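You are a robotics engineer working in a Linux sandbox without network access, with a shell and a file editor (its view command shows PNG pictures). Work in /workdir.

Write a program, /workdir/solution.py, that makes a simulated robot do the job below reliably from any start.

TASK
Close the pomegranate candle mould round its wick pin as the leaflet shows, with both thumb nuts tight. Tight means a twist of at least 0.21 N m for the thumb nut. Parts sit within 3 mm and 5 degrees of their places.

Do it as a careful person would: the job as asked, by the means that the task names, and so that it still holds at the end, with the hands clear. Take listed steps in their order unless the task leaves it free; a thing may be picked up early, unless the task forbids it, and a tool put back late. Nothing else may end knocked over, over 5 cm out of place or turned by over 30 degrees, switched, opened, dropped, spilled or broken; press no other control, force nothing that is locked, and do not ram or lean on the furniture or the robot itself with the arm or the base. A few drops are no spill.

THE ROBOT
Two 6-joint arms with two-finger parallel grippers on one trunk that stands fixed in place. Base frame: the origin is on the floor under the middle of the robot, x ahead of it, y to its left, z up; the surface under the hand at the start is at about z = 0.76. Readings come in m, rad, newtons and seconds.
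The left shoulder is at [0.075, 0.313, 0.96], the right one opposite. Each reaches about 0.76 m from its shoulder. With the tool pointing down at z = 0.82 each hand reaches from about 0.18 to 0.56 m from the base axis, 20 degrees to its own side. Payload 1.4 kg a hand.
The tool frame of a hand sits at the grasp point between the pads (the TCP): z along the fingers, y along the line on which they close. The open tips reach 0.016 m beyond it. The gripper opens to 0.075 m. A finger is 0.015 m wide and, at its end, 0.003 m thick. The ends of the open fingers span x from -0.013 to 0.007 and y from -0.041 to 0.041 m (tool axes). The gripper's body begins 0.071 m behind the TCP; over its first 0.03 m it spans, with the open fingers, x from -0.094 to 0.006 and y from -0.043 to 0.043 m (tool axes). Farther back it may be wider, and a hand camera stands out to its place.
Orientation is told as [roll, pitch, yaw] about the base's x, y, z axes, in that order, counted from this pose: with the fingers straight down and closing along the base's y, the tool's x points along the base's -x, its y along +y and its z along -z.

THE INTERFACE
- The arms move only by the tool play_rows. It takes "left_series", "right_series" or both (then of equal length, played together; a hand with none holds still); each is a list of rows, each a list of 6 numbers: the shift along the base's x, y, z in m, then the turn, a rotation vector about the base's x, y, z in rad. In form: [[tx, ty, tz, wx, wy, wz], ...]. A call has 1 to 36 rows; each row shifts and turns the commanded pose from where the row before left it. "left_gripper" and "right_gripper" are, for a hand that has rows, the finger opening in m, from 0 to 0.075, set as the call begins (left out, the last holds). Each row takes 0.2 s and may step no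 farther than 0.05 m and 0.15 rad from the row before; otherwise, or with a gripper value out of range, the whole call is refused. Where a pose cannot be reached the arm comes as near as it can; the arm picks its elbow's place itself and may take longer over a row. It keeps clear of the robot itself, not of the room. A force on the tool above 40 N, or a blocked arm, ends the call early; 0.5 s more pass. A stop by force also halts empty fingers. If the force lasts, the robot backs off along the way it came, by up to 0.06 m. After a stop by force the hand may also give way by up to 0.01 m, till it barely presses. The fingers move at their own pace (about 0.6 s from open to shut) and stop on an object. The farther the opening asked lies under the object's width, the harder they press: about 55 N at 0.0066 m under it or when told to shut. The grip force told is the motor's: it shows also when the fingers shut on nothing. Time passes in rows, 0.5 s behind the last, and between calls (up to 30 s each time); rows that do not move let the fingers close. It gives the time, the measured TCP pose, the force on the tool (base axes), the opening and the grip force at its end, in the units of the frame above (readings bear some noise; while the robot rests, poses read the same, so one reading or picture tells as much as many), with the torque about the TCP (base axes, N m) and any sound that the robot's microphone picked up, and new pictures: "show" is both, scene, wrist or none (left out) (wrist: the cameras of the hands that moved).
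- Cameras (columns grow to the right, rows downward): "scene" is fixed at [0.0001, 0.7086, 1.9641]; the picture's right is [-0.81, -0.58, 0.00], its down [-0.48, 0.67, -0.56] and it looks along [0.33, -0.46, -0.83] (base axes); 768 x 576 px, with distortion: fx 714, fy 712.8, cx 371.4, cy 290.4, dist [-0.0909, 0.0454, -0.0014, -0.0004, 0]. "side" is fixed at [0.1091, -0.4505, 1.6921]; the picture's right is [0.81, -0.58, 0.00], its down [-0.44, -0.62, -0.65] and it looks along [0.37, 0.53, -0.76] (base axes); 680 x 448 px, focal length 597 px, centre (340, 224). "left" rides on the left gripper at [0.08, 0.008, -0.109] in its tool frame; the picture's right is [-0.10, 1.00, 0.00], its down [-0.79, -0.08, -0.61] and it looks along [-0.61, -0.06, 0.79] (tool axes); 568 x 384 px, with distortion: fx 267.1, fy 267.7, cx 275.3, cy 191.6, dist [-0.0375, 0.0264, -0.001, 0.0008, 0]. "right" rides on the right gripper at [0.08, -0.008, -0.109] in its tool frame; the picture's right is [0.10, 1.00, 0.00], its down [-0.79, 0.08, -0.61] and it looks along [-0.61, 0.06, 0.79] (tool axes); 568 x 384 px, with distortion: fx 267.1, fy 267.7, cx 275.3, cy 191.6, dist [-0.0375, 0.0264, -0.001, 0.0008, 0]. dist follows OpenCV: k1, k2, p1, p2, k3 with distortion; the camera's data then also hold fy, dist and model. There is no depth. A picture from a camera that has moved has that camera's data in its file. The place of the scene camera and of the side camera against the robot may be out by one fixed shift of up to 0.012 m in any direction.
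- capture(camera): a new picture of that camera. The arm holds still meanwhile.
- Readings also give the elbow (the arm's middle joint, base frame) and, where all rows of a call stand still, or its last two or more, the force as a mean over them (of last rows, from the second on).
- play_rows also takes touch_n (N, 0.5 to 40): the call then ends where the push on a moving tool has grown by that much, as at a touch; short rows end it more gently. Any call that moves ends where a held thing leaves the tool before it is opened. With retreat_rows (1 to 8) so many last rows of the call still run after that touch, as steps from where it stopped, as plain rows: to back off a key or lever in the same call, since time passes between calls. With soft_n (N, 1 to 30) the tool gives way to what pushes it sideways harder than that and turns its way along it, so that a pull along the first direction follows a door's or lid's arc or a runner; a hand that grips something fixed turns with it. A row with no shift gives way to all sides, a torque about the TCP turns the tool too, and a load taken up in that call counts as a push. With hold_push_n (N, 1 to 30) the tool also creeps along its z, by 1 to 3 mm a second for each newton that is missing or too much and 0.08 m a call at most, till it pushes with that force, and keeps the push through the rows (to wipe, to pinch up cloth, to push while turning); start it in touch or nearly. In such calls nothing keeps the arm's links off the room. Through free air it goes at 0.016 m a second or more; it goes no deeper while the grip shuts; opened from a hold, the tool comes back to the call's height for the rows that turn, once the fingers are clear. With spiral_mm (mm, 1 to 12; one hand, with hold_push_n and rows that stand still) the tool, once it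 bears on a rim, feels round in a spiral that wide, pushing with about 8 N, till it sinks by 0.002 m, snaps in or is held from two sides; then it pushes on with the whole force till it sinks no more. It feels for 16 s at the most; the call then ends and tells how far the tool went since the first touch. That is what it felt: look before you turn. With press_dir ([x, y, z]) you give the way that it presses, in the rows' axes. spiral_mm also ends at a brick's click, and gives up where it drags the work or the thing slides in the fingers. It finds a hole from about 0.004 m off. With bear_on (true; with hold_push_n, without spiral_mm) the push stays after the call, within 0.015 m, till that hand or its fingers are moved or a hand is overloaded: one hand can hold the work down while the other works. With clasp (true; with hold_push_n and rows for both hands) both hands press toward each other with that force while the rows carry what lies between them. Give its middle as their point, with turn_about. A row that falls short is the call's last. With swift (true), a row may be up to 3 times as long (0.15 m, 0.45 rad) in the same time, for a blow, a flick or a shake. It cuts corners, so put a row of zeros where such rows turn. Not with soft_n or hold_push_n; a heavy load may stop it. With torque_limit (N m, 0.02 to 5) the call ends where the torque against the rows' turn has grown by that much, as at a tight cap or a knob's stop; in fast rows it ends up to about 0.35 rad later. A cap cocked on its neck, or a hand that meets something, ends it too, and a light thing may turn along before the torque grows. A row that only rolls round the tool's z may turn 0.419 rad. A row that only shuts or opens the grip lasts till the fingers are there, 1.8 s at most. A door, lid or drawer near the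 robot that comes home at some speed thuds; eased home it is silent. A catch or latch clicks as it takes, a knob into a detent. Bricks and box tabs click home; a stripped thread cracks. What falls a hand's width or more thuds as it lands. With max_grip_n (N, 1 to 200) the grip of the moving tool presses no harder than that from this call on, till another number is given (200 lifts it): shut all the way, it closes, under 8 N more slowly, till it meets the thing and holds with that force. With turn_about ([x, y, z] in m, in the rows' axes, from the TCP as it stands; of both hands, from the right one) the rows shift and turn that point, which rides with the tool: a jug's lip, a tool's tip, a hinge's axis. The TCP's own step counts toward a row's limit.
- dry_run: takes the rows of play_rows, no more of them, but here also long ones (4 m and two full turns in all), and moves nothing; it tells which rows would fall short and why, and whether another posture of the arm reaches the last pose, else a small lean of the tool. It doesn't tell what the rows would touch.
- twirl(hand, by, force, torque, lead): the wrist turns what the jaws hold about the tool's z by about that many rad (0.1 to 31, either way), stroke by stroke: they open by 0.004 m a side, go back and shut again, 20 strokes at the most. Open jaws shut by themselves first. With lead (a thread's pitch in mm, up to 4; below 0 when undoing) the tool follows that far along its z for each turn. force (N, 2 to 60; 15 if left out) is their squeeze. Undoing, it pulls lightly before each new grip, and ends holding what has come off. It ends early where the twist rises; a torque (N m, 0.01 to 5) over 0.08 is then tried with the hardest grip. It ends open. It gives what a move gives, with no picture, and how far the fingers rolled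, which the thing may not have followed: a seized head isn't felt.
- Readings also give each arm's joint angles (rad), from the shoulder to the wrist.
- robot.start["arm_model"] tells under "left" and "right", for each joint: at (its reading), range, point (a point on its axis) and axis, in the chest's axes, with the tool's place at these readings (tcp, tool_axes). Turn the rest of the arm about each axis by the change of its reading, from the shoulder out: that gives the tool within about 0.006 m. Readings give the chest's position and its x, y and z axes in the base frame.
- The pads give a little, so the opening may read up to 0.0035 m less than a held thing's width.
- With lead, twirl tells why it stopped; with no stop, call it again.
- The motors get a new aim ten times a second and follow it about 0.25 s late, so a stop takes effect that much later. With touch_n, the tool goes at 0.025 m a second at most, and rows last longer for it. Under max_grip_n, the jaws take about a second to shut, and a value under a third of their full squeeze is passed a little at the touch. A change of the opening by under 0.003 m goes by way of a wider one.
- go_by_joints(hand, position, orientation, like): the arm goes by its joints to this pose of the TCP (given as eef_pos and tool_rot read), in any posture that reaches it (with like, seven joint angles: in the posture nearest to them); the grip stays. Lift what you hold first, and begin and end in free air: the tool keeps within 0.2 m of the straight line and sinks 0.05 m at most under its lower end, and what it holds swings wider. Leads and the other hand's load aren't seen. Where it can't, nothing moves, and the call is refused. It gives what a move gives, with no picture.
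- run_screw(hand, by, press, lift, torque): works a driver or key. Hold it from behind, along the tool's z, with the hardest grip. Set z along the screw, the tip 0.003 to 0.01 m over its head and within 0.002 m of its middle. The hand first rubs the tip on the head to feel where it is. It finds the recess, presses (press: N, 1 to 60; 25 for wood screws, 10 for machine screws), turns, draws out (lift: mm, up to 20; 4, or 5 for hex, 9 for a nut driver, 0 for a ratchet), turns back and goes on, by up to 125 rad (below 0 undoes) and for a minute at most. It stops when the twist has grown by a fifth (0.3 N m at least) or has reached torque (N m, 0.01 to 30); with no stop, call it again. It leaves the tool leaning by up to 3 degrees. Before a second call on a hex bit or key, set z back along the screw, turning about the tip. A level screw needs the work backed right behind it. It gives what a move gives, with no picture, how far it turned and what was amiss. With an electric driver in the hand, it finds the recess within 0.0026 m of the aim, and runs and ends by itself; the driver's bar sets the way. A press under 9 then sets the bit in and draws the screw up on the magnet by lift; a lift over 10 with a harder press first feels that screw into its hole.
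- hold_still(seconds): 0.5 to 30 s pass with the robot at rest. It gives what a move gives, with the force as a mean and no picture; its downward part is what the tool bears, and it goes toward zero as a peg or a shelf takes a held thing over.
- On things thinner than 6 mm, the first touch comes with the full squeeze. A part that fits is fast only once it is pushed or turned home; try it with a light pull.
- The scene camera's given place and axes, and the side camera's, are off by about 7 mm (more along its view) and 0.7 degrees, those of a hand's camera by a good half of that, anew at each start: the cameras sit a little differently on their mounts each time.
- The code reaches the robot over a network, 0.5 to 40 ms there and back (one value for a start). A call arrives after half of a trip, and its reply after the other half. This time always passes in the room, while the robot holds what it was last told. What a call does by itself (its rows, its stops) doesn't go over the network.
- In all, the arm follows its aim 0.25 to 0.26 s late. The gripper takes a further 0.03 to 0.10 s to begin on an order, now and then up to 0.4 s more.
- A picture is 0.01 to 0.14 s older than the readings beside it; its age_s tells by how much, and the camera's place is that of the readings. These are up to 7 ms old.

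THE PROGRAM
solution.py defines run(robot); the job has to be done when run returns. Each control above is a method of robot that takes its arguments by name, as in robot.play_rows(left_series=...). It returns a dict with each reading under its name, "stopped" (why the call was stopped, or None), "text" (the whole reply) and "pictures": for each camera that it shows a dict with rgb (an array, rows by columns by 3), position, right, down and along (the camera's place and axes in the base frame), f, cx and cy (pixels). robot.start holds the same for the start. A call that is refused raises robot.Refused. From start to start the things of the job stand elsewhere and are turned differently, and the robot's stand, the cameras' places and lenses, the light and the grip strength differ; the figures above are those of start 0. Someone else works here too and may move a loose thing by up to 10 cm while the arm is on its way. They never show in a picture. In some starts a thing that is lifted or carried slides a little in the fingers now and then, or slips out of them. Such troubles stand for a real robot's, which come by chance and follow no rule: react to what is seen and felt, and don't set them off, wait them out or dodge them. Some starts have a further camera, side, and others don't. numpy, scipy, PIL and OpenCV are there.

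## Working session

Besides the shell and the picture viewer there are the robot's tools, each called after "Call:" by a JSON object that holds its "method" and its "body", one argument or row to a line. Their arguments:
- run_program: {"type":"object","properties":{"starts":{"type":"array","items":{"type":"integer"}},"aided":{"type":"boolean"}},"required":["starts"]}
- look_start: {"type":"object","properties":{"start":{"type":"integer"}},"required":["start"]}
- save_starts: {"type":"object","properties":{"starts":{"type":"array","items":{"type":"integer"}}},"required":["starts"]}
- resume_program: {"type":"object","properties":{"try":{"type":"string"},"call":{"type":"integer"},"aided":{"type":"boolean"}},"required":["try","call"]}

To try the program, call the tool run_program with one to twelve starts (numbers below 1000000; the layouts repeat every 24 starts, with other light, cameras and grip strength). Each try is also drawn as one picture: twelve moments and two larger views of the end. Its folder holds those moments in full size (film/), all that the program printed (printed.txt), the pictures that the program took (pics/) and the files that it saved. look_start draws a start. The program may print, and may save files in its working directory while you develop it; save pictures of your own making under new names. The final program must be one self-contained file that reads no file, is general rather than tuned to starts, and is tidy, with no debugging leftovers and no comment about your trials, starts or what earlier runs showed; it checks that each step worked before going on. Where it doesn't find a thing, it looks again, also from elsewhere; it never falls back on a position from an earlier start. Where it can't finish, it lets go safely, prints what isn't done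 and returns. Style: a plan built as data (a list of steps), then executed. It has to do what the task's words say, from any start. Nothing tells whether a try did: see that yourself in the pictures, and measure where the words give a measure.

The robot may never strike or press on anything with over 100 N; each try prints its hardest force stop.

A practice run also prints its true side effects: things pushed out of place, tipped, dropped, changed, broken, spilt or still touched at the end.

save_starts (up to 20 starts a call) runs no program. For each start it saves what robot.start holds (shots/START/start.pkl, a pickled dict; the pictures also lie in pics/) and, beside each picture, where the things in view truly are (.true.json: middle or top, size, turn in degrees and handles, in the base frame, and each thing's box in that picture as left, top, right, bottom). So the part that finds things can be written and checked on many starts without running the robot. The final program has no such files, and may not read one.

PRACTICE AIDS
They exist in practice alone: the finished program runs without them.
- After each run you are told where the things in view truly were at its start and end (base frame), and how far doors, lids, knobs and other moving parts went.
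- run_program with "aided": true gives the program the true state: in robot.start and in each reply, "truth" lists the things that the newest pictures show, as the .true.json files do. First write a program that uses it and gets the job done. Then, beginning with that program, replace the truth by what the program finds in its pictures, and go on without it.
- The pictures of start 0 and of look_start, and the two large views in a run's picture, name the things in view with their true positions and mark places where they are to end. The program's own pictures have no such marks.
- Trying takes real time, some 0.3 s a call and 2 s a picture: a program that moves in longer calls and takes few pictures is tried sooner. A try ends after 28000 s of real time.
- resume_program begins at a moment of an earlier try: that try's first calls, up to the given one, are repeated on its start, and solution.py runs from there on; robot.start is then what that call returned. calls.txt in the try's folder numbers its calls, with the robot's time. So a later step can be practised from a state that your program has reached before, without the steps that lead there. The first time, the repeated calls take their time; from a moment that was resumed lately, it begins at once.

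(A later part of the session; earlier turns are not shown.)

Call:
{"method": "run_program", "body": {
  "starts": [1,7,8,28,4,3,5,9,10,11,12,15],
  "aided": true
}}

```text
start 1: the program ran to its end; ended at 951 s after 611 calls; force stops 0; side effects: none; picture: runs/030_start1/film.png
truly, at the start (base frame, m): mould clamp plate middle [0.447, 0.057, 0.803], turned 179.0 degrees; lower mould half middle [0.437, 0.326, 0.786], turned 20.0 degrees; wick pin middle [0.543, 0.264, 0.816], turned -98.0 degrees; upper mould half middle [0.435, -0.146, 0.784], turned 59.0 degrees; thumb nut middle [0.649, -0.332, 0.769], turned -65.0 degrees; thumb nut middle [0.617, -0.204, 0.778], turned 155.0 degrees; sponge middle [0.225, -0.63, 0.776]; craft stick middle [0.47, 0.485, 0.761], turned -92.0 degrees; craft stick middle [0.483, 0.474, 0.761], turned -92.0 degrees; craft stick middle [0.497, 0.491, 0.761], turned -90.0 degrees; craft stick middle [0.512, 0.469, 0.761], turned -88.0 degrees; craft stick middle [0.537, 0.497, 0.761], turned -81.0 degrees; lower mould board middle [0.483, 0.272, 0.775], turned -98.0 degrees; candle snuffer middle [0.257, -0.77, 0.775], turned 174.0 degrees; trivet middle [0.45, -0.71, 0.769], turned -85.0 degrees; kitchen scale tare button middle [0.164, 0.775, 0.779], slid to -0.0 (shut 0.0, open 0.002)
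truly, at the end (base frame, m): mould clamp plate middle [0.447, 0.056, 0.803], turned 179.0 degrees; lower mould half middle [0.447, 0.057, 0.791], turned -1.0 degrees; wick pin middle [0.447, 0.058, 0.818], turned -44.0 degrees; upper mould half middle [0.435, -0.146, 0.784], turned 59.0 degrees; thumb nut middle [0.649, -0.332, 0.769], turned -65.0 degrees; thumb nut middle [0.617, -0.204, 0.778], turned 155.0 degrees; craft stick middle [0.47, 0.485, 0.761], turned -92.0 degrees; sponge middle [0.225, -0.63, 0.776]; craft stick middle [0.483, 0.474, 0.761], turned -92.0 degrees; craft stick middle [0.497, 0.491, 0.761], turned -90.0 degrees; craft stick middle [0.512, 0.469, 0.761], turned -88.0 degrees; lower mould board middle [0.483, 0.272, 0.775], turned -98.0 degrees; craft stick middle [0.537, 0.497, 0.761], turned -81.0 degrees; upper mould board middle [0.51, -0.24, 0.764], turned -90.0 degrees; craft stick middle [0.582, 0.465, 0.761], turned -66.0 degrees; trivet middle [0.45, -0.71, 0.769], turned -85.0 degrees
truly, parts that move: kitchen scale tare button slides from 0 (shut) to 2 (open) mm: -0 at the start, -0 to -0 on the way, -0 at the end; left hot plate heat dial turns from 210 (shut) to 0 (open) degrees: 210 at the start, 210 to 210 on the way, 210 at the end
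To stand the wick pin in the lower half: the wick pin slipped out of the fingers.
To stand the wick pin in the lower half: the wick pin is nowhere to be seen.
To stand the wick pin in the lower half: the wick pin doesn't go into its place.
To stand the wick pin in the lower half: the wick pin isn't in the mould.
The mould is closed and both thumb nuts are tight.
19:41:58 calls 611 pics 165 real 852s (moves 549, pics 109)

start 7: the program ran to its end; ended at 376 s after 242 calls; force stops 0; side effects: none; picture: runs/030_start7/film.png
truly, at the start (base frame, m): mould clamp plate middle [0.447, -0.019, 0.803], turned -98.0 degrees; lower mould half middle [0.609, 0.299, 0.786], turned -130.0 degrees; wick pin middle [0.568, 0.216, 0.816], turned -91.0 degrees; upper mould half middle [0.401, -0.182, 0.783], turned 152.0 degrees; thumb nut middle [0.54, -0.362, 0.778], turned 62.0 degrees; thumb nut middle [0.593, -0.1, 0.769], turned 159.0 degrees; craft stick middle [0.47, 0.435, 0.761], turned -92.0 degrees; craft stick middle [0.482, 0.424, 0.761], turned -91.0 degrees; sponge middle [0.225, -0.68, 0.776]; craft stick middle [0.497, 0.441, 0.761], turned -90.0 degrees; craft stick middle [0.512, 0.419, 0.761], turned -88.0 degrees; craft stick middle [0.537, 0.447, 0.761], turned -81.0 degrees; craft stick middle [0.582, 0.415, 0.761], turned -66.0 degrees; lower mould board middle [0.507, 0.216, 0.775], turned -91.0 degrees; kitchen scale middle [0.25, 0.78, 0.769], turned -90.0 degrees; candle snuffer middle [0.258, -0.82, 0.775], turned 174.0 degrees
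truly, at the end (base frame, m): mould clamp plate middle [0.447, -0.019, 0.803], turned -98.0 degrees; lower mould half middle [0.446, -0.019, 0.791], turned 82.0 degrees; wick pin middle [0.447, -0.021, 0.818], turned -29.0 degrees; upper mould half middle [0.401, -0.182, 0.783], turned 152.0 degrees; thumb nut middle [0.54, -0.362, 0.778], turned 62.0 degrees; thumb nut middle [0.593, -0.1, 0.769], turned 159.0 degrees; craft stick middle [0.47, 0.435, 0.761], turned -92.0 degrees; craft stick middle [0.482, 0.424, 0.761], turned -91.0 degrees; craft stick middle [0.497, 0.441, 0.761], turned -90.0 degrees; craft stick middle [0.512, 0.419, 0.761], turned -88.0 degrees; sponge middle [0.225, -0.68, 0.776]; craft stick middle [0.537, 0.447, 0.761], turned -81.0 degrees; upper mould board middle [0.526, -0.271, 0.764], turned -91.0 degrees; lower mould board middle [0.5, 0.216, 0.775], turned -90.0 degrees; craft stick middle [0.582, 0.415, 0.761], turned -66.0 degrees; steel wax pitcher middle [0.613, -0.576, 0.808], turned 60.0 degrees
truly, parts that move: kitchen scale tare button slides from 0 (shut) to 2 (open) mm: -0 at the start, -0 to -0 on the way, -0 at the end; left hot plate heat dial turns from 210 (shut) to 0 (open) degrees: 210 at the start, 210 to 210 on the way, 210 at the end
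To stand the wick pin in the lower half: the wick pin slipped out of the fingers.
To stand the wick pin in the lower half: the fingers missed the wick pin.
The mould is closed and both thumb nuts are tight.
19:33:49 calls 242 pics 61 real 368s (moves 239, pics 46)

start 8: the program ran to its end; ended at 857 s after 505 calls; force stops 0; side effects: none; picture: runs/030_start8/film.png
truly, at the start (base frame, m): mould clamp plate middle [0.455, -0.052, 0.803], turned -64.0 degrees; lower mould half middle [0.465, 0.238, 0.786], turned 0.0 degrees; wick pin middle [0.508, 0.191, 0.816], turned -85.0 degrees; upper mould half middle [0.458, -0.435, 0.784], turned -138.0 degrees; thumb nut middle [0.574, -0.137, 0.769], turned -56.0 degrees; thumb nut middle [0.539, -0.202, 0.769], turned 101.0 degrees; lower mould board middle [0.448, 0.185, 0.775], turned -85.0 degrees; sponge middle [0.225, -0.73, 0.776]; upper mould board middle [0.519, -0.362, 0.764], turned -86.0 degrees; steel wax pitcher middle [0.613, -0.626, 0.808], turned 60.0 degrees; craft stick middle [0.483, 0.374, 0.761], turned -92.0 degrees; craft stick middle [0.47, 0.385, 0.761], turned -92.0 degrees
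truly, at the end (base frame, m): mould clamp plate middle [0.455, -0.052, 0.803], turned -64.0 degrees; lower mould half middle [0.455, -0.052, 0.791], turned -64.0 degrees; wick pin middle [0.474, -0.059, 0.809], turned -157.0 degrees; upper mould half middle [0.458, -0.435, 0.784], turned -138.0 degrees; thumb nut middle [0.574, -0.137, 0.769], turned -56.0 degrees; thumb nut middle [0.539, -0.202, 0.769], turned 101.0 degrees; craft stick middle [0.471, 0.385, 0.761], turned -91.0 degrees; craft stick middle [0.483, 0.374, 0.761], turned -91.0 degrees; craft stick middle [0.497, 0.391, 0.761], turned -90.0 degrees; craft stick middle [0.512, 0.369, 0.761], turned -88.0 degrees; upper mould board middle [0.519, -0.362, 0.764], turned -86.0 degrees; craft stick middle [0.537, 0.397, 0.761], turned -81.0 degrees; lower mould board middle [0.448, 0.185, 0.775], turned -85.0 degrees; kitchen scale middle [0.25, 0.73, 0.769], turned -90.0 degrees; sponge middle [0.225, -0.73, 0.776]; craft stick middle [0.582, 0.365, 0.761], turned -66.0 degrees
truly, parts that move: kitchen scale tare button slides from 0 (shut) to 2 (open) mm: -0 at the start, -0 to -0 on the way, -0 at the end; left hot plate heat dial turns from 210 (shut) to 0 (open) degrees: 210 at the start, 210 to 210 on the way, 210 at the end; desk fan speed dial turns from 0 (shut) to 120 (open) degrees: 0 at the start, 0 to 0 on the way, 0 at the end
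To stand the wick pin in the lower half: the wick pin slipped out of the fingers.
To stand the wick pin in the lower half: the fingers missed the wick pin.
To stand the wick pin in the lower half: the fingers missed the wick pin.
To stand the wick pin in the lower half: the wick pin is nowhere to be seen.
To stand the wick pin in the lower half: the fingers missed the wick pin.
To stand the wick pin in the lower half: the fingers missed the wick pin.
Not done: stand the wick pin in the lower half.
19:39:02 calls 505 pics 148 real 746s (moves 464, pics 98)

start 28: the program ran to its end; ended at 944 s after 559 calls; force stops 0; side effects: none; picture: runs/030_start28/film.png
truly, at the start (base frame, m): mould clamp plate middle [0.451, 0.046, 0.803], turned -101.0 degrees; lower mould half middle [0.633, 0.243, 0.786], turned -86.0 degrees; wick pin middle [0.569, 0.276, 0.815], turned -91.0 degrees; upper mould half middle [0.641, -0.263, 0.784], turned -8.0 degrees; thumb nut middle [0.536, -0.359, 0.769], turned 51.0 degrees; thumb nut middle [0.517, -0.13, 0.778], turned -111.0 degrees; craft stick middle [0.47, 0.485, 0.761], turned -92.0 degrees; upper mould board middle [0.516, -0.223, 0.764], turned -90.0 degrees; craft stick middle [0.483, 0.474, 0.761], turned -92.0 degrees; craft stick middle [0.497, 0.491, 0.761], turned -90.0 degrees; craft stick middle [0.512, 0.469, 0.761], turned -88.0 degrees; craft stick middle [0.537, 0.497, 0.761], turned -81.0 degrees; lower mould board middle [0.508, 0.276, 0.775], turned -91.0 degrees; craft stick middle [0.582, 0.465, 0.761], turned -66.0 degrees; kitchen scale middle [0.25, 0.83, 0.769], turned -90.0 degrees
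truly, at the end (base frame, m): mould clamp plate middle [0.451, 0.046, 0.803], turned -101.0 degrees; lower mould half middle [0.451, 0.046, 0.791], turned -101.0 degrees; wick pin middle [0.475, 0.041, 0.809], turned -112.0 degrees; upper mould half middle [0.641, -0.263, 0.784], turned -8.0 degrees; thumb nut middle [0.536, -0.359, 0.769], turned 51.0 degrees; thumb nut middle [0.517, -0.13, 0.778], turned -111.0 degrees; sponge middle [0.225, -0.63, 0.776]; craft stick middle [0.47, 0.485, 0.761], turned -92.0 degrees; craft stick middle [0.483, 0.474, 0.761], turned -92.0 degrees; craft stick middle [0.497, 0.491, 0.761], turned -90.0 degrees; craft stick middle [0.512, 0.469, 0.761], turned -88.0 degrees; craft stick middle [0.537, 0.497, 0.761], turned -81.0 degrees; lower mould board middle [0.508, 0.276, 0.775], turned -91.0 degrees; upper mould board middle [0.516, -0.223, 0.764], turned -90.0 degrees; craft stick middle [0.582, 0.465, 0.761], turned -66.0 degrees; steel wax pitcher middle [0.613, -0.526, 0.808], turned 60.0 degrees
truly, parts that move: kitchen scale tare button slides from 0 (shut) to 2 (open) mm: -0 at the start, -0 to -0 on the way, -0 at the end; left hot plate heat dial turns from 210 (shut) to 0 (open) degrees: 210 at the start, 210 to 210 on the way, 210 at the end; right hot plate heat dial turns from 210 (shut) to 0 (open) degrees: 210 at the start, 210 to 210 on the way, 210 at the end
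   put aside lower mould half
To put the lower half over the studs: the lower mould half isn't where it was.
To stand the wick pin in the lower half: the wick pin slipped out of the fingers.
To stand the wick pin in the lower half: the left hand can't reach there.
To stand the wick pin in the lower half: the fingers missed the wick pin.
To stand the wick pin in the lower half: the wick pin is nowhere to be seen.
To stand the wick pin in the lower half: no grasp brings the wick pin to its place.
To stand the wick pin in the lower half: no grasp brings the wick pin to its place.
Not done: stand the wick pin in the lower half.
19:40:18 calls 559 pics 165 real 787s (moves 494, pics 112)

start 4: the program ran to its end; ended at 1081 s after 680 calls; force stops 3, the hardest at 45 N; side effects: none; picture: runs/030_start4/film.png
truly, at the start (base frame, m): mould clamp plate middle [0.451, 0.046, 0.803], turned -101.0 degrees; lower mould half middle [0.633, 0.243, 0.786], turned -86.0 degrees; wick pin middle [0.569, 0.276, 0.815], turned -91.0 degrees; upper mould half middle [0.641, -0.263, 0.784], turned -8.0 degrees; thumb nut middle [0.536, -0.359, 0.769], turned 51.0 degrees; thumb nut middle [0.517, -0.13, 0.778], turned -111.0 degrees; sponge middle [0.225, -0.63, 0.776]; craft stick middle [0.47, 0.485, 0.761], turned -92.0 degrees; craft stick middle [0.483, 0.474, 0.761], turned -92.0 degrees; craft stick middle [0.497, 0.491, 0.761], turned -90.0 degrees; craft stick middle [0.512, 0.469, 0.761], turned -88.0 degrees; craft stick middle [0.537, 0.497, 0.761], turned -81.0 degrees; candle snuffer middle [0.257, -0.77, 0.775], turned 174.0 degrees; trivet middle [0.45, -0.71, 0.769], turned -85.0 degrees; lower mould board middle [0.508, 0.276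, 0.775], turned -91.0 degrees; craft stick middle [0.582, 0.465, 0.761], turned -66.0 degrees
truly, at the end (base frame, m): mould clamp plate middle [0.451, 0.046, 0.803], turned -101.0 degrees; lower mould half middle [0.45, 0.047, 0.791], turned -101.0 degrees; wick pin middle [0.233, -0.032, 0.761], turned -35.0 degrees; upper mould half middle [0.641, -0.263, 0.784], turned -8.0 degrees; thumb nut middle [0.536, -0.359, 0.769], turned 51.0 degrees; thumb nut middle [0.517, -0.13, 0.778], turned -111.0 degrees; sponge middle [0.225, -0.63, 0.776]; craft stick middle [0.47, 0.485, 0.761], turned -92.0 degrees; craft stick middle [0.483, 0.474, 0.761], turned -92.0 degrees; craft stick middle [0.497, 0.491, 0.761], turned -90.0 degrees; craft stick middle [0.512, 0.469, 0.761], turned -88.0 degrees; craft stick middle [0.537, 0.497, 0.761], turned -81.0 degrees; lower mould board middle [0.508, 0.276, 0.775], turned -91.0 degrees; upper mould board middle [0.516, -0.223, 0.764], turned -90.0 degrees; craft stick middle [0.582, 0.465, 0.761], turned -66.0 degrees; steel wax pitcher middle [0.613, -0.526, 0.808], turned 60.0 degrees
truly, parts that move: left hot plate heat dial turns from 210 (shut) to 0 (open) degrees: 210 at the start, 210 to 210 on the way, 210 at the end; kitchen scale tare button slides from 0 (shut) to 2 (open) mm: -0 at the start, -0 to -0 on the way, -0 at the end
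   put aside lower mould half
To stand the wick pin in the lower half: the wick pin doesn't go into its place.
To stand the wick pin in the lower half: the wick pin doesn't go into its place.
   put aside wick pin
To stand the wick pin in the lower half: the fingers missed the wick pin.
To stand the wick pin in the lower half: the wick pin doesn't go into its place.
To stand the wick pin in the lower half: the wick pin doesn't go into its place.
   put aside wick pin
To stand the wick pin in the lower half: the fingers missed the wick pin.
Not done: stand the wick pin in the lower half.
19:43:55 calls 680 pics 130 real 1039s (moves 861, pics 86)

start 3: the program ran to its end; ended at 1050 s after 644 calls; force stops 0; side effects: none; picture: runs/030_start3/film.png
truly, at the start (base frame, m): mould clamp plate middle [0.455, 0.069, 0.803], turned -92.0 degrees; lower mould half middle [0.406, 0.265, 0.786], turned -16.0 degrees; wick pin middle [0.573, 0.321, 0.816], turned -77.0 degrees; upper mould half middle [0.482, -0.105, 0.784], turned -56.0 degrees; thumb nut middle [0.574, -0.287, 0.778], turned 34.0 degrees; thumb nut middle [0.507, -0.228, 0.778], turned -101.0 degrees; sponge middle [0.225, -0.58, 0.776]; craft stick middle [0.47, 0.535, 0.761], turned -92.0 degrees; craft stick middle [0.483, 0.524, 0.761], turned -92.0 degrees; craft stick middle [0.497, 0.541, 0.761], turned -90.0 degrees; craft stick middle [0.512, 0.519, 0.761], turned -88.0 degrees; trivet middle [0.45, -0.66, 0.769], turned -85.0 degrees; candle snuffer middle [0.257, -0.72, 0.775], turned 174.0 degrees; craft stick middle [0.537, 0.547, 0.761], turned -81.0 degrees; lower mould board middle [0.514, 0.306, 0.775], turned -77.0 degrees; steel wax pitcher middle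 [0.613, -0.476, 0.808], turned 60.0 degrees
truly, at the end (base frame, m): mould clamp plate middle [0.455, 0.069, 0.803], turned -92.0 degrees; lower mould half middle [0.456, 0.069, 0.791], turned -92.0 degrees; wick pin middle [0.581, 0.202, 0.761], turned 120.0 degrees; upper mould half middle [0.482, -0.105, 0.784], turned -56.0 degrees; thumb nut middle [0.574, -0.287, 0.778], turned 34.0 degrees; thumb nut middle [0.507, -0.228, 0.778], turned -101.0 degrees; sponge middle [0.225, -0.58, 0.776]; craft stick middle [0.47, 0.535, 0.761], turned -92.0 degrees; craft stick middle [0.483, 0.524, 0.761], turned -92.0 degrees; craft stick middle [0.497, 0.541, 0.761], turned -90.0 degrees; craft stick middle [0.512, 0.519, 0.761], turned -88.0 degrees; lower mould board middle [0.514, 0.306, 0.775], turned -77.0 degrees; trivet middle [0.45, -0.66, 0.769], turned -85.0 degrees; craft stick middle [0.537, 0.547, 0.761], turned -81.0 degrees; upper mould board middle [0.513, -0.211, 0.764], turned -103.0 degrees; candle snuffer middle [0.257, -0.72, 0.775], turned 174.0 degrees
truly, parts that move: left hot plate heat dial turns from 210 (shut) to 0 (open) degrees: 210 at the start, 210 to 210 on the way, 210 at the end
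To stand the wick pin in the lower half: the wick pin slipped out of the fingers.
To stand the wick pin in the lower half: the right hand can't reach there.
To stand the wick pin in the lower half: the left hand can't reach there.
To stand the wick pin in the lower half: the right hand can't reach there.
To stand the wick pin in the lower half: the right hand can't reach there.
To stand the wick pin in the lower half: the left hand can't reach there.
Not done: stand the wick pin in the lower half.
19:42:43 calls 644 pics 203 real 901s (moves 544, pics 130)

start 5: the program ran to its end; ended at 867 s after 503 calls; force stops 0; side effects: none; picture: runs/030_start5/film.png
truly, at the start (base frame, m): mould clamp plate middle [0.43, 0.063, 0.803], turned -170.0 degrees; lower mould half middle [0.546, 0.326, 0.786], turned -88.0 degrees; wick pin middle [0.57, 0.244, 0.816], turned -90.0 degrees; upper mould half middle [0.624, -0.333, 0.784], turned -125.0 degrees; thumb nut middle [0.55, -0.303, 0.778], turned -86.0 degrees; thumb nut middle [0.65, -0.17, 0.778], turned -77.0 degrees; sponge middle [0.225, -0.63, 0.776]; lower mould board middle [0.509, 0.243, 0.775], turned -90.0 degrees; trivet middle [0.45, -0.71, 0.769], turned -85.0 degrees; candle snuffer middle [0.257, -0.77, 0.775], turned 174.0 degrees; upper mould board middle [0.527, -0.245, 0.764], turned -93.0 degrees; steel wax pitcher middle [0.613, -0.526, 0.808], turned 60.0 degrees; craft stick middle [0.483, 0.474, 0.761], turned -92.0 degrees; craft stick middle [0.47, 0.485, 0.761], turned -92.0 degrees
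truly, at the end (base frame, m): mould clamp plate middle [0.43, 0.063, 0.803], turned -170.0 degrees; lower mould half middle [0.43, 0.063, 0.791], turned 10.0 degrees; wick pin middle [0.543, 0.091, 0.769], turned -74.0 degrees; upper mould half middle [0.624, -0.333, 0.784], turned -125.0 degrees; thumb nut middle [0.55, -0.303, 0.778], turned -86.0 degrees; thumb nut middle [0.65, -0.17, 0.778], turned -77.0 degrees; craft stick middle [0.47, 0.485, 0.761], turned -92.0 degrees; craft stick middle [0.483, 0.474, 0.761], turned -92.0 degrees; sponge middle [0.225, -0.63, 0.776]; craft stick middle [0.497, 0.491, 0.761], turned -90.0 degrees; craft stick middle [0.512, 0.469, 0.761], turned -88.0 degrees; craft stick middle [0.537, 0.497, 0.761], turned -81.0 degrees; lower mould board middle [0.509, 0.243, 0.775], turned -90.0 degrees; upper mould board middle [0.527, -0.245, 0.764], turned -93.0 degrees; craft stick middle [0.582, 0.465, 0.761], turned -66.0 degrees; steel wax pitcher middle [0.613, -0.526, 0.808], turned 60.0 degrees
truly, parts that move: left hot plate heat dial turns from 210 (shut) to 0 (open) degrees: 210 at the start, 210 to 210 on the way, 210 at the end; kitchen scale tare button slides from 0 (shut) to 2 (open) mm: -0 at the start, -0 to -0 on the way, -0 at the end
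To stand the wick pin in the lower half: the wick pin slipped out of the fingers.
To stand the wick pin in the lower half: no grasp brings the wick pin to its place.
To stand the wick pin in the lower half: no grasp brings the wick pin to its place.
To stand the wick pin in the lower half: the wick pin is nowhere to be seen.
To stand the wick pin in the lower half: no grasp brings the wick pin to its place.
To stand the wick pin in the lower half: the wick pin isn't where it was.
Not done: stand the wick pin in the lower half.
19:39:49 calls 503 pics 153 real 725s (moves 450, pics 99)

start 9: the program ran to its end; ended at 333 s after 210 calls; force stops 0; side effects: none; picture: runs/030_start9/film.png
truly, at the start (base frame, m): mould clamp plate middle [0.456, 0.043, 0.803], turned -83.0 degrees; lower mould half middle [0.372, 0.234, 0.786], turned -113.0 degrees; wick pin middle [0.549, 0.307, 0.816], turned -93.0 degrees; upper mould half middle [0.471, -0.131, 0.784], turned -42.0 degrees; thumb nut middle [0.584, -0.315, 0.769], turned 91.0 degrees; thumb nut middle [0.582, -0.149, 0.778], turned 179.0 degrees; sponge middle [0.225, -0.58, 0.776]; lower mould board middle [0.488, 0.31, 0.775], turned -93.0 degrees; candle snuffer middle [0.257, -0.72, 0.775], turned 174.0 degrees; trivet middle [0.45, -0.66, 0.769], turned -85.0 degrees; steel wax pitcher middle [0.613, -0.476, 0.808], turned 60.0 degrees
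truly, at the end (base frame, m): mould clamp plate middle [0.456, 0.043, 0.803], turned -83.0 degrees; lower mould half middle [0.457, 0.043, 0.791], turned 97.0 degrees; wick pin middle [0.455, 0.044, 0.818], turned -123.0 degrees; upper mould half middle [0.471, -0.131, 0.784], turned -42.0 degrees; thumb nut middle [0.584, -0.315, 0.769], turned 91.0 degrees; thumb nut middle [0.582, -0.149, 0.778], turned 179.0 degrees; sponge middle [0.225, -0.58, 0.776]; craft stick middle [0.47, 0.535, 0.761], turned -92.0 degrees; craft stick middle [0.483, 0.524, 0.761], turned -92.0 degrees; lower mould board middle [0.488, 0.31, 0.775], turned -93.0 degrees; craft stick middle [0.497, 0.541, 0.761], turned -90.0 degrees; craft stick middle [0.512, 0.519, 0.761], turned -88.0 degrees; craft stick middle [0.537, 0.547, 0.761], turned -81.0 degrees; trivet middle [0.45, -0.66, 0.769], turned -85.0 degrees; candle snuffer middle [0.257, -0.72, 0.775], turned 174.0 degrees; craft stick middle [0.582, 0.515, 0.761], turned -66.0 degrees
truly, parts that move: left hot plate heat dial turns from 210 (shut) to 0 (open) degrees: 210 at the start, 210 to 210 on the way, 210 at the end
To stand the wick pin in the lower half: the wick pin slipped out of the fingers.
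The mould is closed and both thumb nuts are tight.
19:32:46 calls 210 pics 55 real 335s (moves 215, pics 41)

start 10: the program ran to its end; ended at 283 s after 174 calls; force stops 0; side effects: none; picture: runs/030_start10/film.png
truly, at the start (base frame, m): mould clamp plate middle [0.452, -0.012, 0.803], turned -96.0 degrees; lower mould half middle [0.461, 0.285, 0.786], turned 2.0 degrees; wick pin middle [0.561, 0.206, 0.816], turned -86.0 degrees; upper mould half middle [0.375, -0.268, 0.783], turned -110.0 degrees; thumb nut middle [0.558, -0.348, 0.778], turned -59.0 degrees; thumb nut middle [0.556, -0.078, 0.769], turned 97.0 degrees; upper mould board middle [0.512, -0.268, 0.764], turned -94.0 degrees; lower mould board middle [0.5, 0.201, 0.775], turned -86.0 degrees
truly, at the end (base frame, m): mould clamp plate middle [0.452, -0.012, 0.803], turned -96.0 degrees; lower mould half middle [0.452, -0.013, 0.791], turned -96.0 degrees; wick pin middle [0.452, -0.013, 0.818], turned -114.0 degrees; upper mould half middle [0.375, -0.268, 0.783], turned -110.0 degrees; thumb nut middle [0.558, -0.348, 0.778], turned -59.0 degrees; thumb nut middle [0.556, -0.078, 0.769], turned 97.0 degrees; craft stick middle [0.47, 0.435, 0.761], turned -92.0 degrees; craft stick middle [0.483, 0.424, 0.761], turned -92.0 degrees; craft stick middle [0.497, 0.441, 0.761], turned -90.0 degrees; craft stick middle [0.512, 0.419, 0.761], turned -88.0 degrees; sponge middle [0.225, -0.68, 0.776]; upper mould board middle [0.512, -0.268, 0.764], turned -94.0 degrees; craft stick middle [0.537, 0.447, 0.761], turned -81.0 degrees; craft stick middle [0.582, 0.415, 0.761], turned -66.0 degrees; lower mould board middle [0.5, 0.201, 0.775], turned -86.0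 degrees; steel wax pitcher middle [0.613, -0.576, 0.808], turned 60.0 degrees
truly, parts that move: kitchen scale tare button slides from 0 (shut) to 2 (open) mm: -0 at the start, -0 to -0 on the way, -0 at the end; left hot plate heat dial turns from 210 (shut) to 0 (open) degrees: 210 at the start, 210 to 210 on the way, 210 at the end
To stand the wick pin in the lower half: the wick pin slipped out of the fingers.
The mould is closed and both thumb nuts are tight.
19:31:15 calls 174 pics 48 real 279s (moves 183, pics 40)

start 11: the program ran to its end; ended at 956 s after 573 calls; force stops 0; side effects: none; picture: runs/030_start11/film.png
truly, at the start (base frame, m): mould clamp plate middle [0.444, -0.097, 0.803], turned -71.0 degrees; lower mould half middle [0.415, 0.224, 0.786], turned -38.0 degrees; wick pin middle [0.573, 0.143, 0.816], turned -99.0 degrees; upper mould half middle [0.388, -0.255, 0.783], turned -12.0 degrees; thumb nut middle [0.526, -0.223, 0.772], turned 58.0 degrees; thumb nut middle [0.505, -0.428, 0.778], turned -55.0 degrees; lower mould board middle [0.513, 0.152, 0.775], turned -99.0 degrees; upper mould board middle [0.51, -0.34, 0.764], turned -90.0 degrees; craft stick middle [0.483, 0.374, 0.761], turned -92.0 degrees; craft stick middle [0.47, 0.385, 0.761], turned -92.0 degrees
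truly, at the end (base frame, m): mould clamp plate middle [0.444, -0.097, 0.803], turned -71.0 degrees; lower mould half middle [0.444, -0.097, 0.791], turned -71.0 degrees; wick pin middle [0.593, 0.021, 0.761], turned 93.0 degrees; upper mould half middle [0.388, -0.255, 0.783], turned -12.0 degrees; thumb nut middle [0.526, -0.223, 0.772], turned 58.0 degrees; thumb nut middle [0.505, -0.428, 0.778], turned -55.0 degrees; craft stick middle [0.47, 0.385, 0.761], turned -92.0 degrees; craft stick middle [0.483, 0.374, 0.761], turned -92.0 degrees; craft stick middle [0.497, 0.391, 0.761], turned -90.0 degrees; craft stick middle [0.512, 0.369, 0.761], turned -88.0 degrees; craft stick middle [0.537, 0.397, 0.761], turned -81.0 degrees; upper mould board middle [0.51, -0.34, 0.764], turned -90.0 degrees; kitchen scale tare button middle [0.164, 0.675, 0.779], slid to -0.0 (shut 0.0, open 0.002); sponge middle [0.225, -0.73, 0.776]; craft stick middle [0.582, 0.365, 0.761], turned -66.0 degrees; kitchen scale middle [0.25, 0.73, 0.769], turned -90.0 degrees
truly, parts that move: left hot plate heat dial turns from 210 (shut) to 0 (open) degrees: 210 at the start, 210 to 210 on the way, 210 at the end; desk fan speed dial turns from 0 (shut) to 120 (open) degrees: 0 at the start, 0 to 0 on the way, 0 at the end; desk fan vanes turns from 0 (shut) to 180 (open) degrees: 0 at the start, 0 to 0 on the way, 0 at the end; kitchen scale tare button slides from 0 (shut) to 2 (open) mm: -0 at the start, -0 to -0 on the way, -0 at the end
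To stand the wick pin in the lower half: the wick pin slipped out of the fingers.
To stand the wick pin in the lower half: the wick pin isn't where it was.
To stand the wick pin in the lower half: the left hand can't reach there.
To stand the wick pin in the lower half: the fingers missed the wick pin.
To stand the wick pin in the lower half: the fingers missed the wick pin.
To stand the wick pin in the lower half: the left hand can't reach there.
Not done: stand the wick pin in the lower half.
19:40:27 calls 573 pics 173 real 799s (moves 489, pics 111)

start 12: the program ran to its end; ended at 618 s after 382 calls; force stops 0; side effects: none; picture: runs/030_start12/film.png
truly, at the start (base frame, m): mould clamp plate middle [0.436, -0.027, 0.803], turned -101.0 degrees; lower mould half middle [0.447, 0.168, 0.786], turned 164.0 degrees; wick pin middle [0.509, 0.239, 0.816], turned -90.0 degrees; upper mould half middle [0.578, -0.398, 0.784], turned 6.0 degrees; thumb nut middle [0.544, -0.311, 0.778], turned -29.0 degrees; thumb nut middle [0.533, -0.175, 0.769], turned 121.0 degrees; sponge middle [0.225, -0.68, 0.776]; craft stick middle [0.47, 0.435, 0.761], turned -92.0 degrees; craft stick middle [0.483, 0.424, 0.761], turned -92.0 degrees; craft stick middle [0.497, 0.441, 0.761], turned -90.0 degrees; craft stick middle [0.512, 0.419, 0.761], turned -88.0 degrees; craft stick middle [0.537, 0.447, 0.761], turned -81.0 degrees; lower mould board middle [0.448, 0.238, 0.775], turned -90.0 degrees; kitchen scale tare button middle [0.164, 0.725, 0.779], slid to -0.0 (shut 0.0, open 0.002); upper mould board middle [0.514, -0.339, 0.764], turned -79.0 degrees; craft stick middle [0.582, 0.415, 0.761], turned -66.0 degrees
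truly, at the end (base frame, m): mould clamp plate middle [0.436, -0.027, 0.803], turned -100.0 degrees; lower mould half middle [0.436, -0.027, 0.791], turned 79.0 degrees; wick pin middle [0.575, 0.166, 0.77], turned -80.0 degrees; upper mould half middle [0.578, -0.398, 0.784], turned 6.0 degrees; thumb nut middle [0.544, -0.311, 0.778], turned -29.0 degrees; thumb nut middle [0.533, -0.175, 0.769], turned 121.0 degrees; craft stick middle [0.47, 0.435, 0.761], turned -92.0 degrees; craft stick middle [0.483, 0.424, 0.761], turned -92.0 degrees; craft stick middle [0.497, 0.441, 0.761], turned -90.0 degrees; upper mould board middle [0.514, -0.339, 0.764], turned -79.0 degrees; craft stick middle [0.512, 0.419, 0.761], turned -88.0 degrees; lower mould board middle [0.448, 0.238, 0.775], turned -90.0 degrees; sponge middle [0.225, -0.68, 0.776]; craft stick middle [0.537, 0.447, 0.761], turned -81.0 degrees; craft stick middle [0.582, 0.415, 0.761], turned -66.0 degrees; kitchen scale tare button middle [0.164, 0.725, 0.779], slid to -0.0 (shut 0.0, open 0.002)
truly, parts that move: kitchen scale tare button slides from 0 (shut) to 2 (open) mm: -0 at the start, -0 to -0 on the way, -0 at the end; left hot plate heat dial turns from 210 (shut) to 0 (open) degrees: 210 at the start, 210 to 210 on the way, 210 at the end
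To stand the wick pin in the lower half: the wick pin slipped out of the fingers.
To stand the wick pin in the lower half: the fingers missed the wick pin.
To stand the wick pin in the lower half: no grasp brings the wick pin to its place.
To stand the wick pin in the lower half: no grasp brings the wick pin to its place.
To stand the wick pin in the lower half: no grasp brings the wick pin to its place.
To stand the wick pin in the lower half: no grasp brings the wick pin to its place.
Not done: stand the wick pin in the lower half.
19:36:14 calls 382 pics 115 real 577s (moves 350, pics 79)

start 15: the program ran to its end; ended at 887 s after 528 calls; force stops 0; side effects: none; picture: runs/030_start15/film.png
truly, at the start (base frame, m): mould clamp plate middle [0.441, -0.025, 0.803], turned -85.0 degrees; lower mould half middle [0.4, 0.14, 0.786], turned -99.0 degrees; wick pin middle [0.591, 0.186, 0.816], turned -90.0 degrees; upper mould half middle [0.475, -0.335, 0.784], turned 106.0 degrees; thumb nut middle [0.559, -0.366, 0.778], turned 104.0 degrees; thumb nut middle [0.692, -0.329, 0.769], turned -34.0 degrees; craft stick middle [0.47, 0.435, 0.761], turned -92.0 degrees; craft stick middle [0.483, 0.424, 0.761], turned -92.0 degrees; craft stick middle [0.497, 0.441, 0.761], turned -90.0 degrees; craft stick middle [0.512, 0.419, 0.761], turned -88.0 degrees; craft stick middle [0.537, 0.447, 0.761], turned -81.0 degrees; upper mould board middle [0.521, -0.287, 0.764], turned -82.0 degrees; craft stick middle [0.582, 0.415, 0.761], turned -66.0 degrees; kitchen scale middle [0.25, 0.78, 0.769], turned -90.0 degrees; lower mould board middle [0.53, 0.186, 0.775], turned -90.0 degrees; wax pellet tub middle [0.445, 0.79, 0.815],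 turned -70.0 degrees
truly, at the end (base frame, m): mould clamp plate middle [0.441, -0.025, 0.803], turned -85.0 degrees; lower mould half middle [0.441, -0.025, 0.791], turned -85.0 degrees; wick pin middle [0.607, 0.229, 0.77], turned 117.0 degrees; upper mould half middle [0.475, -0.335, 0.784], turned 106.0 degrees; thumb nut middle [0.559, -0.366, 0.778], turned 104.0 degrees; thumb nut middle [0.692, -0.329, 0.769], turned -34.0 degrees; craft stick middle [0.47, 0.435, 0.761], turned -92.0 degrees; craft stick middle [0.483, 0.424, 0.761], turned -92.0 degrees; craft stick middle [0.497, 0.441, 0.761], turned -90.0 degrees; craft stick middle [0.512, 0.419, 0.761], turned -88.0 degrees; craft stick middle [0.537, 0.447, 0.761], turned -81.0 degrees; sponge middle [0.225, -0.68, 0.776]; upper mould board middle [0.521, -0.287, 0.764], turned -82.0 degrees; craft stick middle [0.582, 0.415, 0.761], turned -66.0 degrees; lower mould board middle [0.53, 0.186, 0.775], turned -90.0 degrees; steel wax pitcher middle [0.613, -0.576, 0.808], turned 60.0 degrees
truly, parts that move: kitchen scale tare button slides from 0 (shut) to 2 (open) mm: -0 at the start, -0 to -0 on the way, -0 at the end; left hot plate heat dial turns from 210 (shut) to 0 (open) degrees: 210 at the start, 210 to 210 on the way, 210 at the end
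To stand the wick pin in the lower half: the wick pin slipped out of the fingers.
To stand the wick pin in the lower half: the right hand can't reach there.
To stand the wick pin in the lower half: the left hand can't reach there.
To stand the wick pin in the lower half: the fingers missed the wick pin.
To stand the wick pin in the lower half: the fingers missed the wick pin.
To stand the wick pin in the lower half: the right hand can't reach there.
Not done: stand the wick pin in the lower half.
19:39:50 calls 528 pics 160 real 764s (moves 456, pics 107)
```

```bash
cd /workdir
L=runs/030_start4/log.txt; n=$(grep -n "put the lower half" $L | head -1 | cut -d: -f1); sed -n "$n,+135p" $L | cut -c1-150 | grep -v "look l\|look r"
```

```text
[65] == STEP put the lower half over the studs 111s
[65]  grasp lower mould half left lean30 [-20.   0.  30.] (-0.32, 0.07500000000000001) 0.7s
[69]     lower mou m0.83 s0.69 [ 0.7  0.1  1.3  1.  -0.  -0. ] sur1.0 err[ 10.  -10.6  -1.4] tilt 0.6/0
[70]   line z838.6 T lag[ 0.5 -0.9  1.5  0.3 -0.2 -0. ] F[-1.3  0.2  0.7] Tz0.01 w75.2 e44
[72]     lower mou m0.83 s0.72 [-1.6 -0.4 -0.8 -0.1  0.1 -0.2] sur2.5 err[ 10.1 -11.8  -2.1] tilt 0.6/0
[73]   line z817.1 T lag[ 0.9 -0.3  0.6  0.1 -0.   0. ] F[-0.3 -0.8  0.1] Tz-0.01 w75.2 e46
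[75]     lower mou m0.78 s0.87 [ 0.2 -0.1 -0.2 -0.   0.  -0.1] sur0.9 err[ 10.3 -11.4  -2.1] tilt 0.6/0
[76]   line z801.6 T lag[-0.5  0.  -1.8 -0.2 -0.1 -0.2] F[0.5 0.5 1.1] Tz-0.02 w75.2 e50
[78]   line z797.9 T lag[ 0.4  0.   1.4 -0.2  0.1 -0.1] F[-1.1 -0.7  0.6] Tz-0.03 w75.2 e49
[79]   grip w64.4
[80]   line z814.5  lag[-3.8  0.3 -6.9 -0.1  1.3  0.2] F[ 0.   0.8 -2.7] Tz-0.04 w61.8 e46
[83]     held m0.13 [0. 0. 0. 0. 0. 0.] w61.7 err[ 7.5 -9.4 -3.4] tilt 13.9/3
[83] ##    put aside lower mould half
[85]   line z813.2  lag[-1.   1.9 -1.2  0.7  0.2 -0.2] F[-0.9  1.5 -1.9] Tz0.00 w61.7 e96
[86]   line z809.0  lag[ 0.3  1.8 -0.4  0.7  0.1 -0. ] F[-0.1  0.1 -1.4] Tz0.01 w61.7 e96
[87]   line z802.5  lag[-0.6  1.8 -2.   0.7  0.3 -0.2] F[-1.6  2.4 -2.4] Tz0.00 w61.7 e97
[88]   line z800.9  lag[-0.2  0.9  1.4  0.6  0.2 -0.2] F[0.  0.4 6.2] Tz0.00 w61.7 e97
[89]   line z800.0  lag[-0.4  1.1  5.5  0.6  0.2 -0.2] F[-0.4  2.1 14.5] Tz-0.06 w61.7 e97
[90]   line z799.2  lag[-1.8  0.9  9.7  0.3  0.5 -0.3] F[-1.3  4.2 22.7] Tz-0.07 w61.7 e97
[97]     rec pink [261.5 -56.2] low0:0.86 upp0:0.58 1.0s
[100]     rec pink [261.2 -61. ] low0:0.86 upp0:0.44 1.0s
[100]     lower mou m0.86 s1.00 [-0.  -0.  -0.   0.1 -0.7  0. ] sur0.2 err[ 4.2 -0.8  1.2] tilt 0.7/0
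[100]  grasp lower mould half left lean10 [ 0.  0. 30.] (0, 0.07500000000000001) 0.5s
[104]     lower mou m0.86 s1.00 [-4.9 -3.3  0.4 -0.   1.1 -0.5] sur1.8 err[ 2.4 -5.4  1.3] tilt 0.1/0
[105]   line z831.4 T lag[-0.3 -0.9  0.2  0.3 -0.   0.2] F[-1.5  1.4  0.9] Tz0.04 w74.6 e97
[107]     lower mou m0.85 s1.00 [-1.3  0.   0.  -0.2  0.  -0.2] sur2.7 err[ 2.4 -5.9  1.4] tilt 0.4/0
[108]   line z811.1 T lag[-0.2  0.2 -0.3 -0.1 -0.   0.4] F[-1.5  2.1  0.6] Tz0.00 w74.6 e99
[110]     lower mou m0.84 s1.00 [ 0.2 -0.8 -0.4  0.  -0.1 -0.1] sur1.7 err[ 2.8 -5.6  1.4] tilt 0.3/0
[111]   line z799.7 T lag[ 0.2  0.3  1.3 -0.1  0.3  0.1] F[-0.1  0.1  1.1] Tz0.03 w74.6 e99
[113]   line z790.5 T lag[-0.6 -0.8 -0.9  0.1  0.3 -0.1] F[-0.7  1.6  0.8] Tz0.03 w74.6 e99
[114]   grip w58.0
[115]   line z811.6  lag[-1.1  1.3 -4.8  0.5  0.2 -0.2] F[-0.7  0.3 -4. ] Tz0.00 w58.0 e98
[118]     held m0.77 [-0.1 -0.3 -0.3  0.  -0.3 -0.1] w58.0 err[ 3.  -3.7  2.4] tilt 0.6/1
[121]     held m0.74 [-0.2 -0.3 -0.2  0.1 -0.6 -0.1] w58.0 err[ 5.9 -5.5  0.6] tilt 1.0/1
[121]     clamp pla m0.81 s0.72 [-2.2 -2.1  0.1 -0.9 -0.1 -0.2] sur2.5 err[ 7.3 -7.6 -0.5] tilt 0.0/0
[124]   line z891.4 T lag[-0.1  1.   0.7  0.1  0.2 -0.1] F[-0.1 -0.1 -2.2] Tz0.04 w58.0 e63
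[126]     held m0.76 [-0.1 -0.2 -0.2  0.  -0.5 -0.1] w58.0 err[ 7.  -7.5 -0.3] tilt 0.4/1
[126]     clamp pla m0.87 s1.00 [-0.7  0.3 -1.5  0.   0.4  0.1] sur1.3 err[ 7.  -7.9 -0.5] tilt 0.0/0
[127]   line z880.8 T lag[-0.6 -0.4 -0.8 -0.   0.4 -0.2] F[-0.6  0.8 -0.9] Tz0.01 w58.0 e65
[129]   line z876.1 T lag[-0.7 -0.4  0.5  0.   0.2  0. ] F[ 1.8 -1.3 -2.1] Tz-0.01 w58.0 e66
[130]   line z865.6  lag[-0.3 -0.8  2.  -0.2 -0.1  0. ] F[-0.1  0.  -1.4] Tz0.03 w58.0 e68
[130]  touch [0. 0.] [-0.9  0.  64. ] entry 71
[131]   line z802.1  lag[-0.1 -1.   2.5 -0.2 -0.  -0. ] F[-1.7  2.3 -0.8] Tz0.02 w58.0 e75
[137]     clamp pla m0.59 s0.72 [ 0.4 -1.5 -0.4 -0.7  0.2  0.3] sur1.6 err[ 7.  -7.8 -0.5] tilt 0.0/0
[137]     lower mou m0.82 s0.99 [ 0.1 -0.3  0.1 -0.8 -0.1  0. ] sur0.6 err[ 6.9 -7.7  0.1] tilt 0.7/0
[140]     clamp pla m0.64 s0.77 [ 0.2 -0.8 -0.4 -0.3 -0.   0. ] sur1.0 err[ 7.1 -7.7 -0.5] tilt 0.0/0
[140]     lower mou m0.81 s0.89 [-0.1 -0.1  0.6 -0.   0.6  0.1] sur1.4 err[ 7.  -7.7  0.5] tilt 0.8/0
[140]  confirm lower mould half True (array([ 0. ,  0.1, 14.5]), 'tilt0.8')
[140] == STEP stand the wick pin in the lower half 236s
[140]  grasp wick pin left lean20 [ 0.  0. 55.] (0, 0.02) 2.6s
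[143]     pin holde m0.83 s1.00 [ 0.7 -0.9  0.8  0.4 -0.2 -0.4] sur0.7 err[12.6 -9.3 -1.4] tilt 1.0/2
[143]     wick pin m0.67 s1.00 [ 0.8  0.4  0.9 -1.  -1.3 -0.3] sur0.7 err[12.5 -8.3 -1.4] tilt 1.7/2
[144]   line z867.4 T lag[ 0.4 -0.4  1.2  0.1  0.2  0.1] F[ 1.4  0.  -0.2] Tz-0.02 w19.5 e53
[146]     pin holde m0.84 s1.00 [-0.6  0.7 -0.3 -0.3 -0.2  0. ] sur1.7 err[12.3 -9.1 -1.6] tilt 1.1/2
[146]     wick pin m0.74 s1.00 [ 1.   0.   2.3 -0.4 -0.1 -0. ] sur3.9 err[12.4 -7.9 -0.4] tilt 1.3/2
[147]   line z847.0 T lag[-0.9  0.1 -0.1  0.1 -0.4  0.3] F[ 0.1 -0.6 -0.1] Tz0.02 w19.5 e57
[149]     pin holde m0.82 s1.00 [ 0.1 -0.1 -1.2 -0.3  0.  -0. ] sur1.5 err[11.7 -9.  -1.2] tilt 1.1/2
[149]     wick pin m0.77 s1.00 [-0.3  0.2  0.4  0.  -0.4  0. ] sur0.3 err[12.5 -8.  -0.9] tilt 1.2/2
[150]   line z833.9 T lag[ 0.6  0.5  0.3  0.1 -0.   0.4] F[-2.7 -0.1  0.2] Tz0.00 w19.5 e57
[152]   line z826.6 T lag[-0.3  0.7  0.  -0.2 -0.1  0.1] F[0.8 0.  0.7] Tz-0.03 w19.5 e58
[153]   grip w1.4
[154]   line z848.2  lag[ 1.4 -0.3 -3.4 -0.2 -0.1 -0.1] F[-2.8 -0.7 -1.2] Tz0.00 w1.4 e54
[154]    DROP call 2 row 2 of 16
[160]     held m0.69 [ 0.5 -0.6 -0.2  0.4  0.3 -0.2] w1.3 err[12.8 -7.8 40.2] tilt 1.6/2
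[164]     held m0.71 [ 0.7 -0.9 -0.2  0.6  0.4 -0.2] w1.3 err[ 8.3 -6.9 41.2] tilt 0.7/2
[164]     clamp pla m0.67 s0.67 [-2.  -1.2  0.3 -0.3  0.4  0.1] sur1.7 err[ 6.5 -8.  -0.5] tilt 0.0/0
[164]     lower mou m0.81 s0.74 [ 0.1  0.4 -0.1  0.2 -0.3  0.2] sur0.7 err[ 6.7 -8.   0.1] tilt 0.1/0
[167]   line z870.3 T lag[15.4 -8.9 10.9 -2.5 -3.4  0.2] F[-2.8  0.4 18.4] Tz0.01 w1.7 e72
[169]     held m0.68 [ 1.2 -1.4 -0.5  1.   0.8 -0.4] w1.7 err[ 13.5 -12.2  36. ] tilt 3.8/16
[169]     clamp pla m0.66 s0.60 [-1.6 -1.9 -2.7  0.  -0.  -0.6] sur5.1 err[ 6.7 -7.7 -0.5] tilt 0.0/0
[169]     lower mou m0.79 s0.77 [ 0.3 -0.6 -1.4 -0.  -0.2  0.4] sur3.2 err[ 6.9 -7.7 -0.4] tilt 0.1/0
[170]   line z860.8 T lag[ 17.2 -12.7  10.3  -3.2  -4.1   0.2] F[-0.3 -1.4 29.9] Tz-0.02 w1.8 e76
[175]   line z851.2 T lag[ 30.7 -21.7   6.8  -4.7  -7.6   0.1] F[ 8.9 -6.  24.8] Tz0.04 w1.3 e77
[176]   line z843.8  lag[ 37.9 -25.3  11.3  -5.7  -9.2   0.1] F[ 6.5 -5.2 24.9] Tz0.05 w1.6 e79
[176]  touch [0. 0.] [56.1 -1.3 12.9] entry 10
[177]   line z859.4  lag[ 32.  -21.9  -4.   -4.5  -7.7   0. ] F[10.  -7.2 10. ] Tz0.08 w1.3 e76
[179]     held m0.68 [ 1.5 -2.  -0.6  1.5  1.  -0.6] w1.3 err[ 20.  -18.2  27. ] tilt 8.6/37
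[179]     MISS clamp pla m0.15 s0.43 sur3.4
[179]     MISS lower mou m0.08 s0.53 sur3.8
[180]    STOP stopped in row 13 (left hand): the arm was blocked; the commanded pose is now the measured one
[181]   line z864.5 T lag[-0.2  0.1  0.6 -0.  -0.  -0. ] F[-0.1  0.4  4.6] Tz-0.01 w1.7 e76
[183]   line z860.3 T lag[ 32.7 -22.6  15.8  -5.5  -8.1  -0.1] F[ 5.9 -3.8 12.2] Tz0.06 w1.4 e77
[184]   line z852.9  lag[ 36.5 -26.   20.4  -5.9  -9.   -0.1] F[ 6.  -4.  15.1] Tz0.01 w1.5 e77
[184]  touch [2. 0.] [57.2 -3.  22. ] entry 10
[185]   line z868.5  lag[ 27.2 -19.1   5.   -4.1  -6.3  -0.1] F[ 5.8 -4.1  3.8] Tz0.03 w1.6 e75
[187]     held m0.65 [ 0.6 -1.5 -0.2  1.2  0.6 -0.4] w1.5 err[ 19.8 -18.1  34.5] tilt 7.8/29
[187]     clamp pla m0.60 s0.44 [-0.3 -3.8  2.3 -0.3  0.2  0.1] sur3.6 err[ 3.9 -6.7 -0.5] tilt 0.0/0
[187]     lower mou m0.74 s0.51 [-0.9 -1.5  0.  -0.7  0.8  0. ] sur3.2 err[ 3.2 -7.7 -0.7] tilt 0.0/0
[188]   line z863.5 T lag[ 23.7 -16.5  13.1  -3.6  -6.1  -0. ] F[ 5.6 -4.  17.9] Tz-0.01 w1.5 e77
[190]   line z852.7 T lag[ 25.  -15.2   8.2  -3.7  -6.1  -0.2] F[ 6.7 -4.6 33.5] Tz0.02 w1.3 e79
[191]    STOP stopped in row 7 (left hand): the arm was blocked; the commanded pose is now the measured one
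[192]   line z860.0  lag[ 0.  -0.  -0.3  0.   0.1  0. ] F[-0.7  0.1  9.1] Tz0.01 w1.3 e79
[192]  touch [-2.  0.] [60.5 -0.5 29.5] entry 10
[193]   line z867.3  lag[ 27.4 -17.2   3.8  -3.8  -6.1  -0.3] F[ 4.  -2.5  4.6] Tz-0.01 w1.8 e75
[195]     held m0.62 [ 0.5 -1.4 -0.2  1.1  0.5 -0.4] w1.9 err[ 17.8 -15.4  32.3] tilt 7.0/26
[195]     clamp pla m0.62 s0.49 [-0.9 -0.1  0.3 -0.1  0.2  0.6] sur2.3 err[ 3.6 -6.3 -0.5] tilt 0.0/0
[195]     lower mou m0.75 s0.56 [-0.6 -1.  -0.5 -0.6  0.4  0. ] sur3.6 err[ 4.2 -6.1 -0.9] tilt 0.1/0
[196]   line z862.0 T lag[ 22.  -16.   11.5  -3.7  -5.7   0. ] F[ 6.2 -4.1 21.9] Tz0.02 w1.9 e77
[198]   line z851.7 T lag[ 23.1 -15.2   7.3  -3.7  -5.6   0.1] F[ 7.6 -4.5 34.9] Tz0.01 w1.5 e78
[199]    STOP stopped in row 8 (left hand): the arm was blocked; the commanded pose is now the measured one
[200]   line z856.8  lag[-0.  -0.3  0.1 -0.   0.  -0. ] F[ 1.  -0.7  7.2] Tz0.02 w1.5 e78
[200]  touch [0. 2.] [64.3 -0.8 26.4] entry 10
[201]   line z867.0  lag[ 26.8 -17.3   3.6  -4.3  -6.2  -0. ] F[ 7.4 -5.8  5. ] Tz0.05 w1.8 e75
[203]     held m0.61 [ 0.5 -1.3 -0.2  1.1  0.5 -0.4] w1.8 err[ 17.5 -15.9  31.7] tilt 7.5/26
[203]     clamp pla m0.62 s0.51 [ 0.6  0.6  0.4  0.1 -0.4 -0.1] sur2.0 err[ 3.6 -5.9 -0.5] tilt 0.0/0
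[203]     lower mou m0.74 s0.57 [-0.  -0.7  0.1 -0.4  0.2 -0.1] sur1.8 err[ 3.1 -6.  -1. ] tilt 0.1/0
[204]   line z861.5 T lag[ 22.  -14.2  11.1  -3.   -5.4  -0.2] F[ 7.  -5.3 19.8] Tz-0.01 w1.8 e76
[206]   line z851.9 T lag[ 21.9 -12.9   7.4  -3.1  -5.5  -0.1] F[10.6 -6.3 34.3] Tz-0.02 w1.8 e78
[207]    STOP stopped in row 9 (left hand): the arm was blocked; the commanded pose is now the measured one
[208]   line z856.1  lag[-0.1 -0.1 -0.3  0.   0.1 -0. ] F[-1.2 -0.2  9.6] Tz0.01 w1.8 e78
[208]  touch [ 0. -2.] [62.5 -1.1 25.7] entry 10
[209]   line z865.8  lag[ 26.  -17.    2.4  -3.6  -5.7  -0.1] F[ 4.1 -3.1  3.9] Tz0.02 w1.8 e74
```

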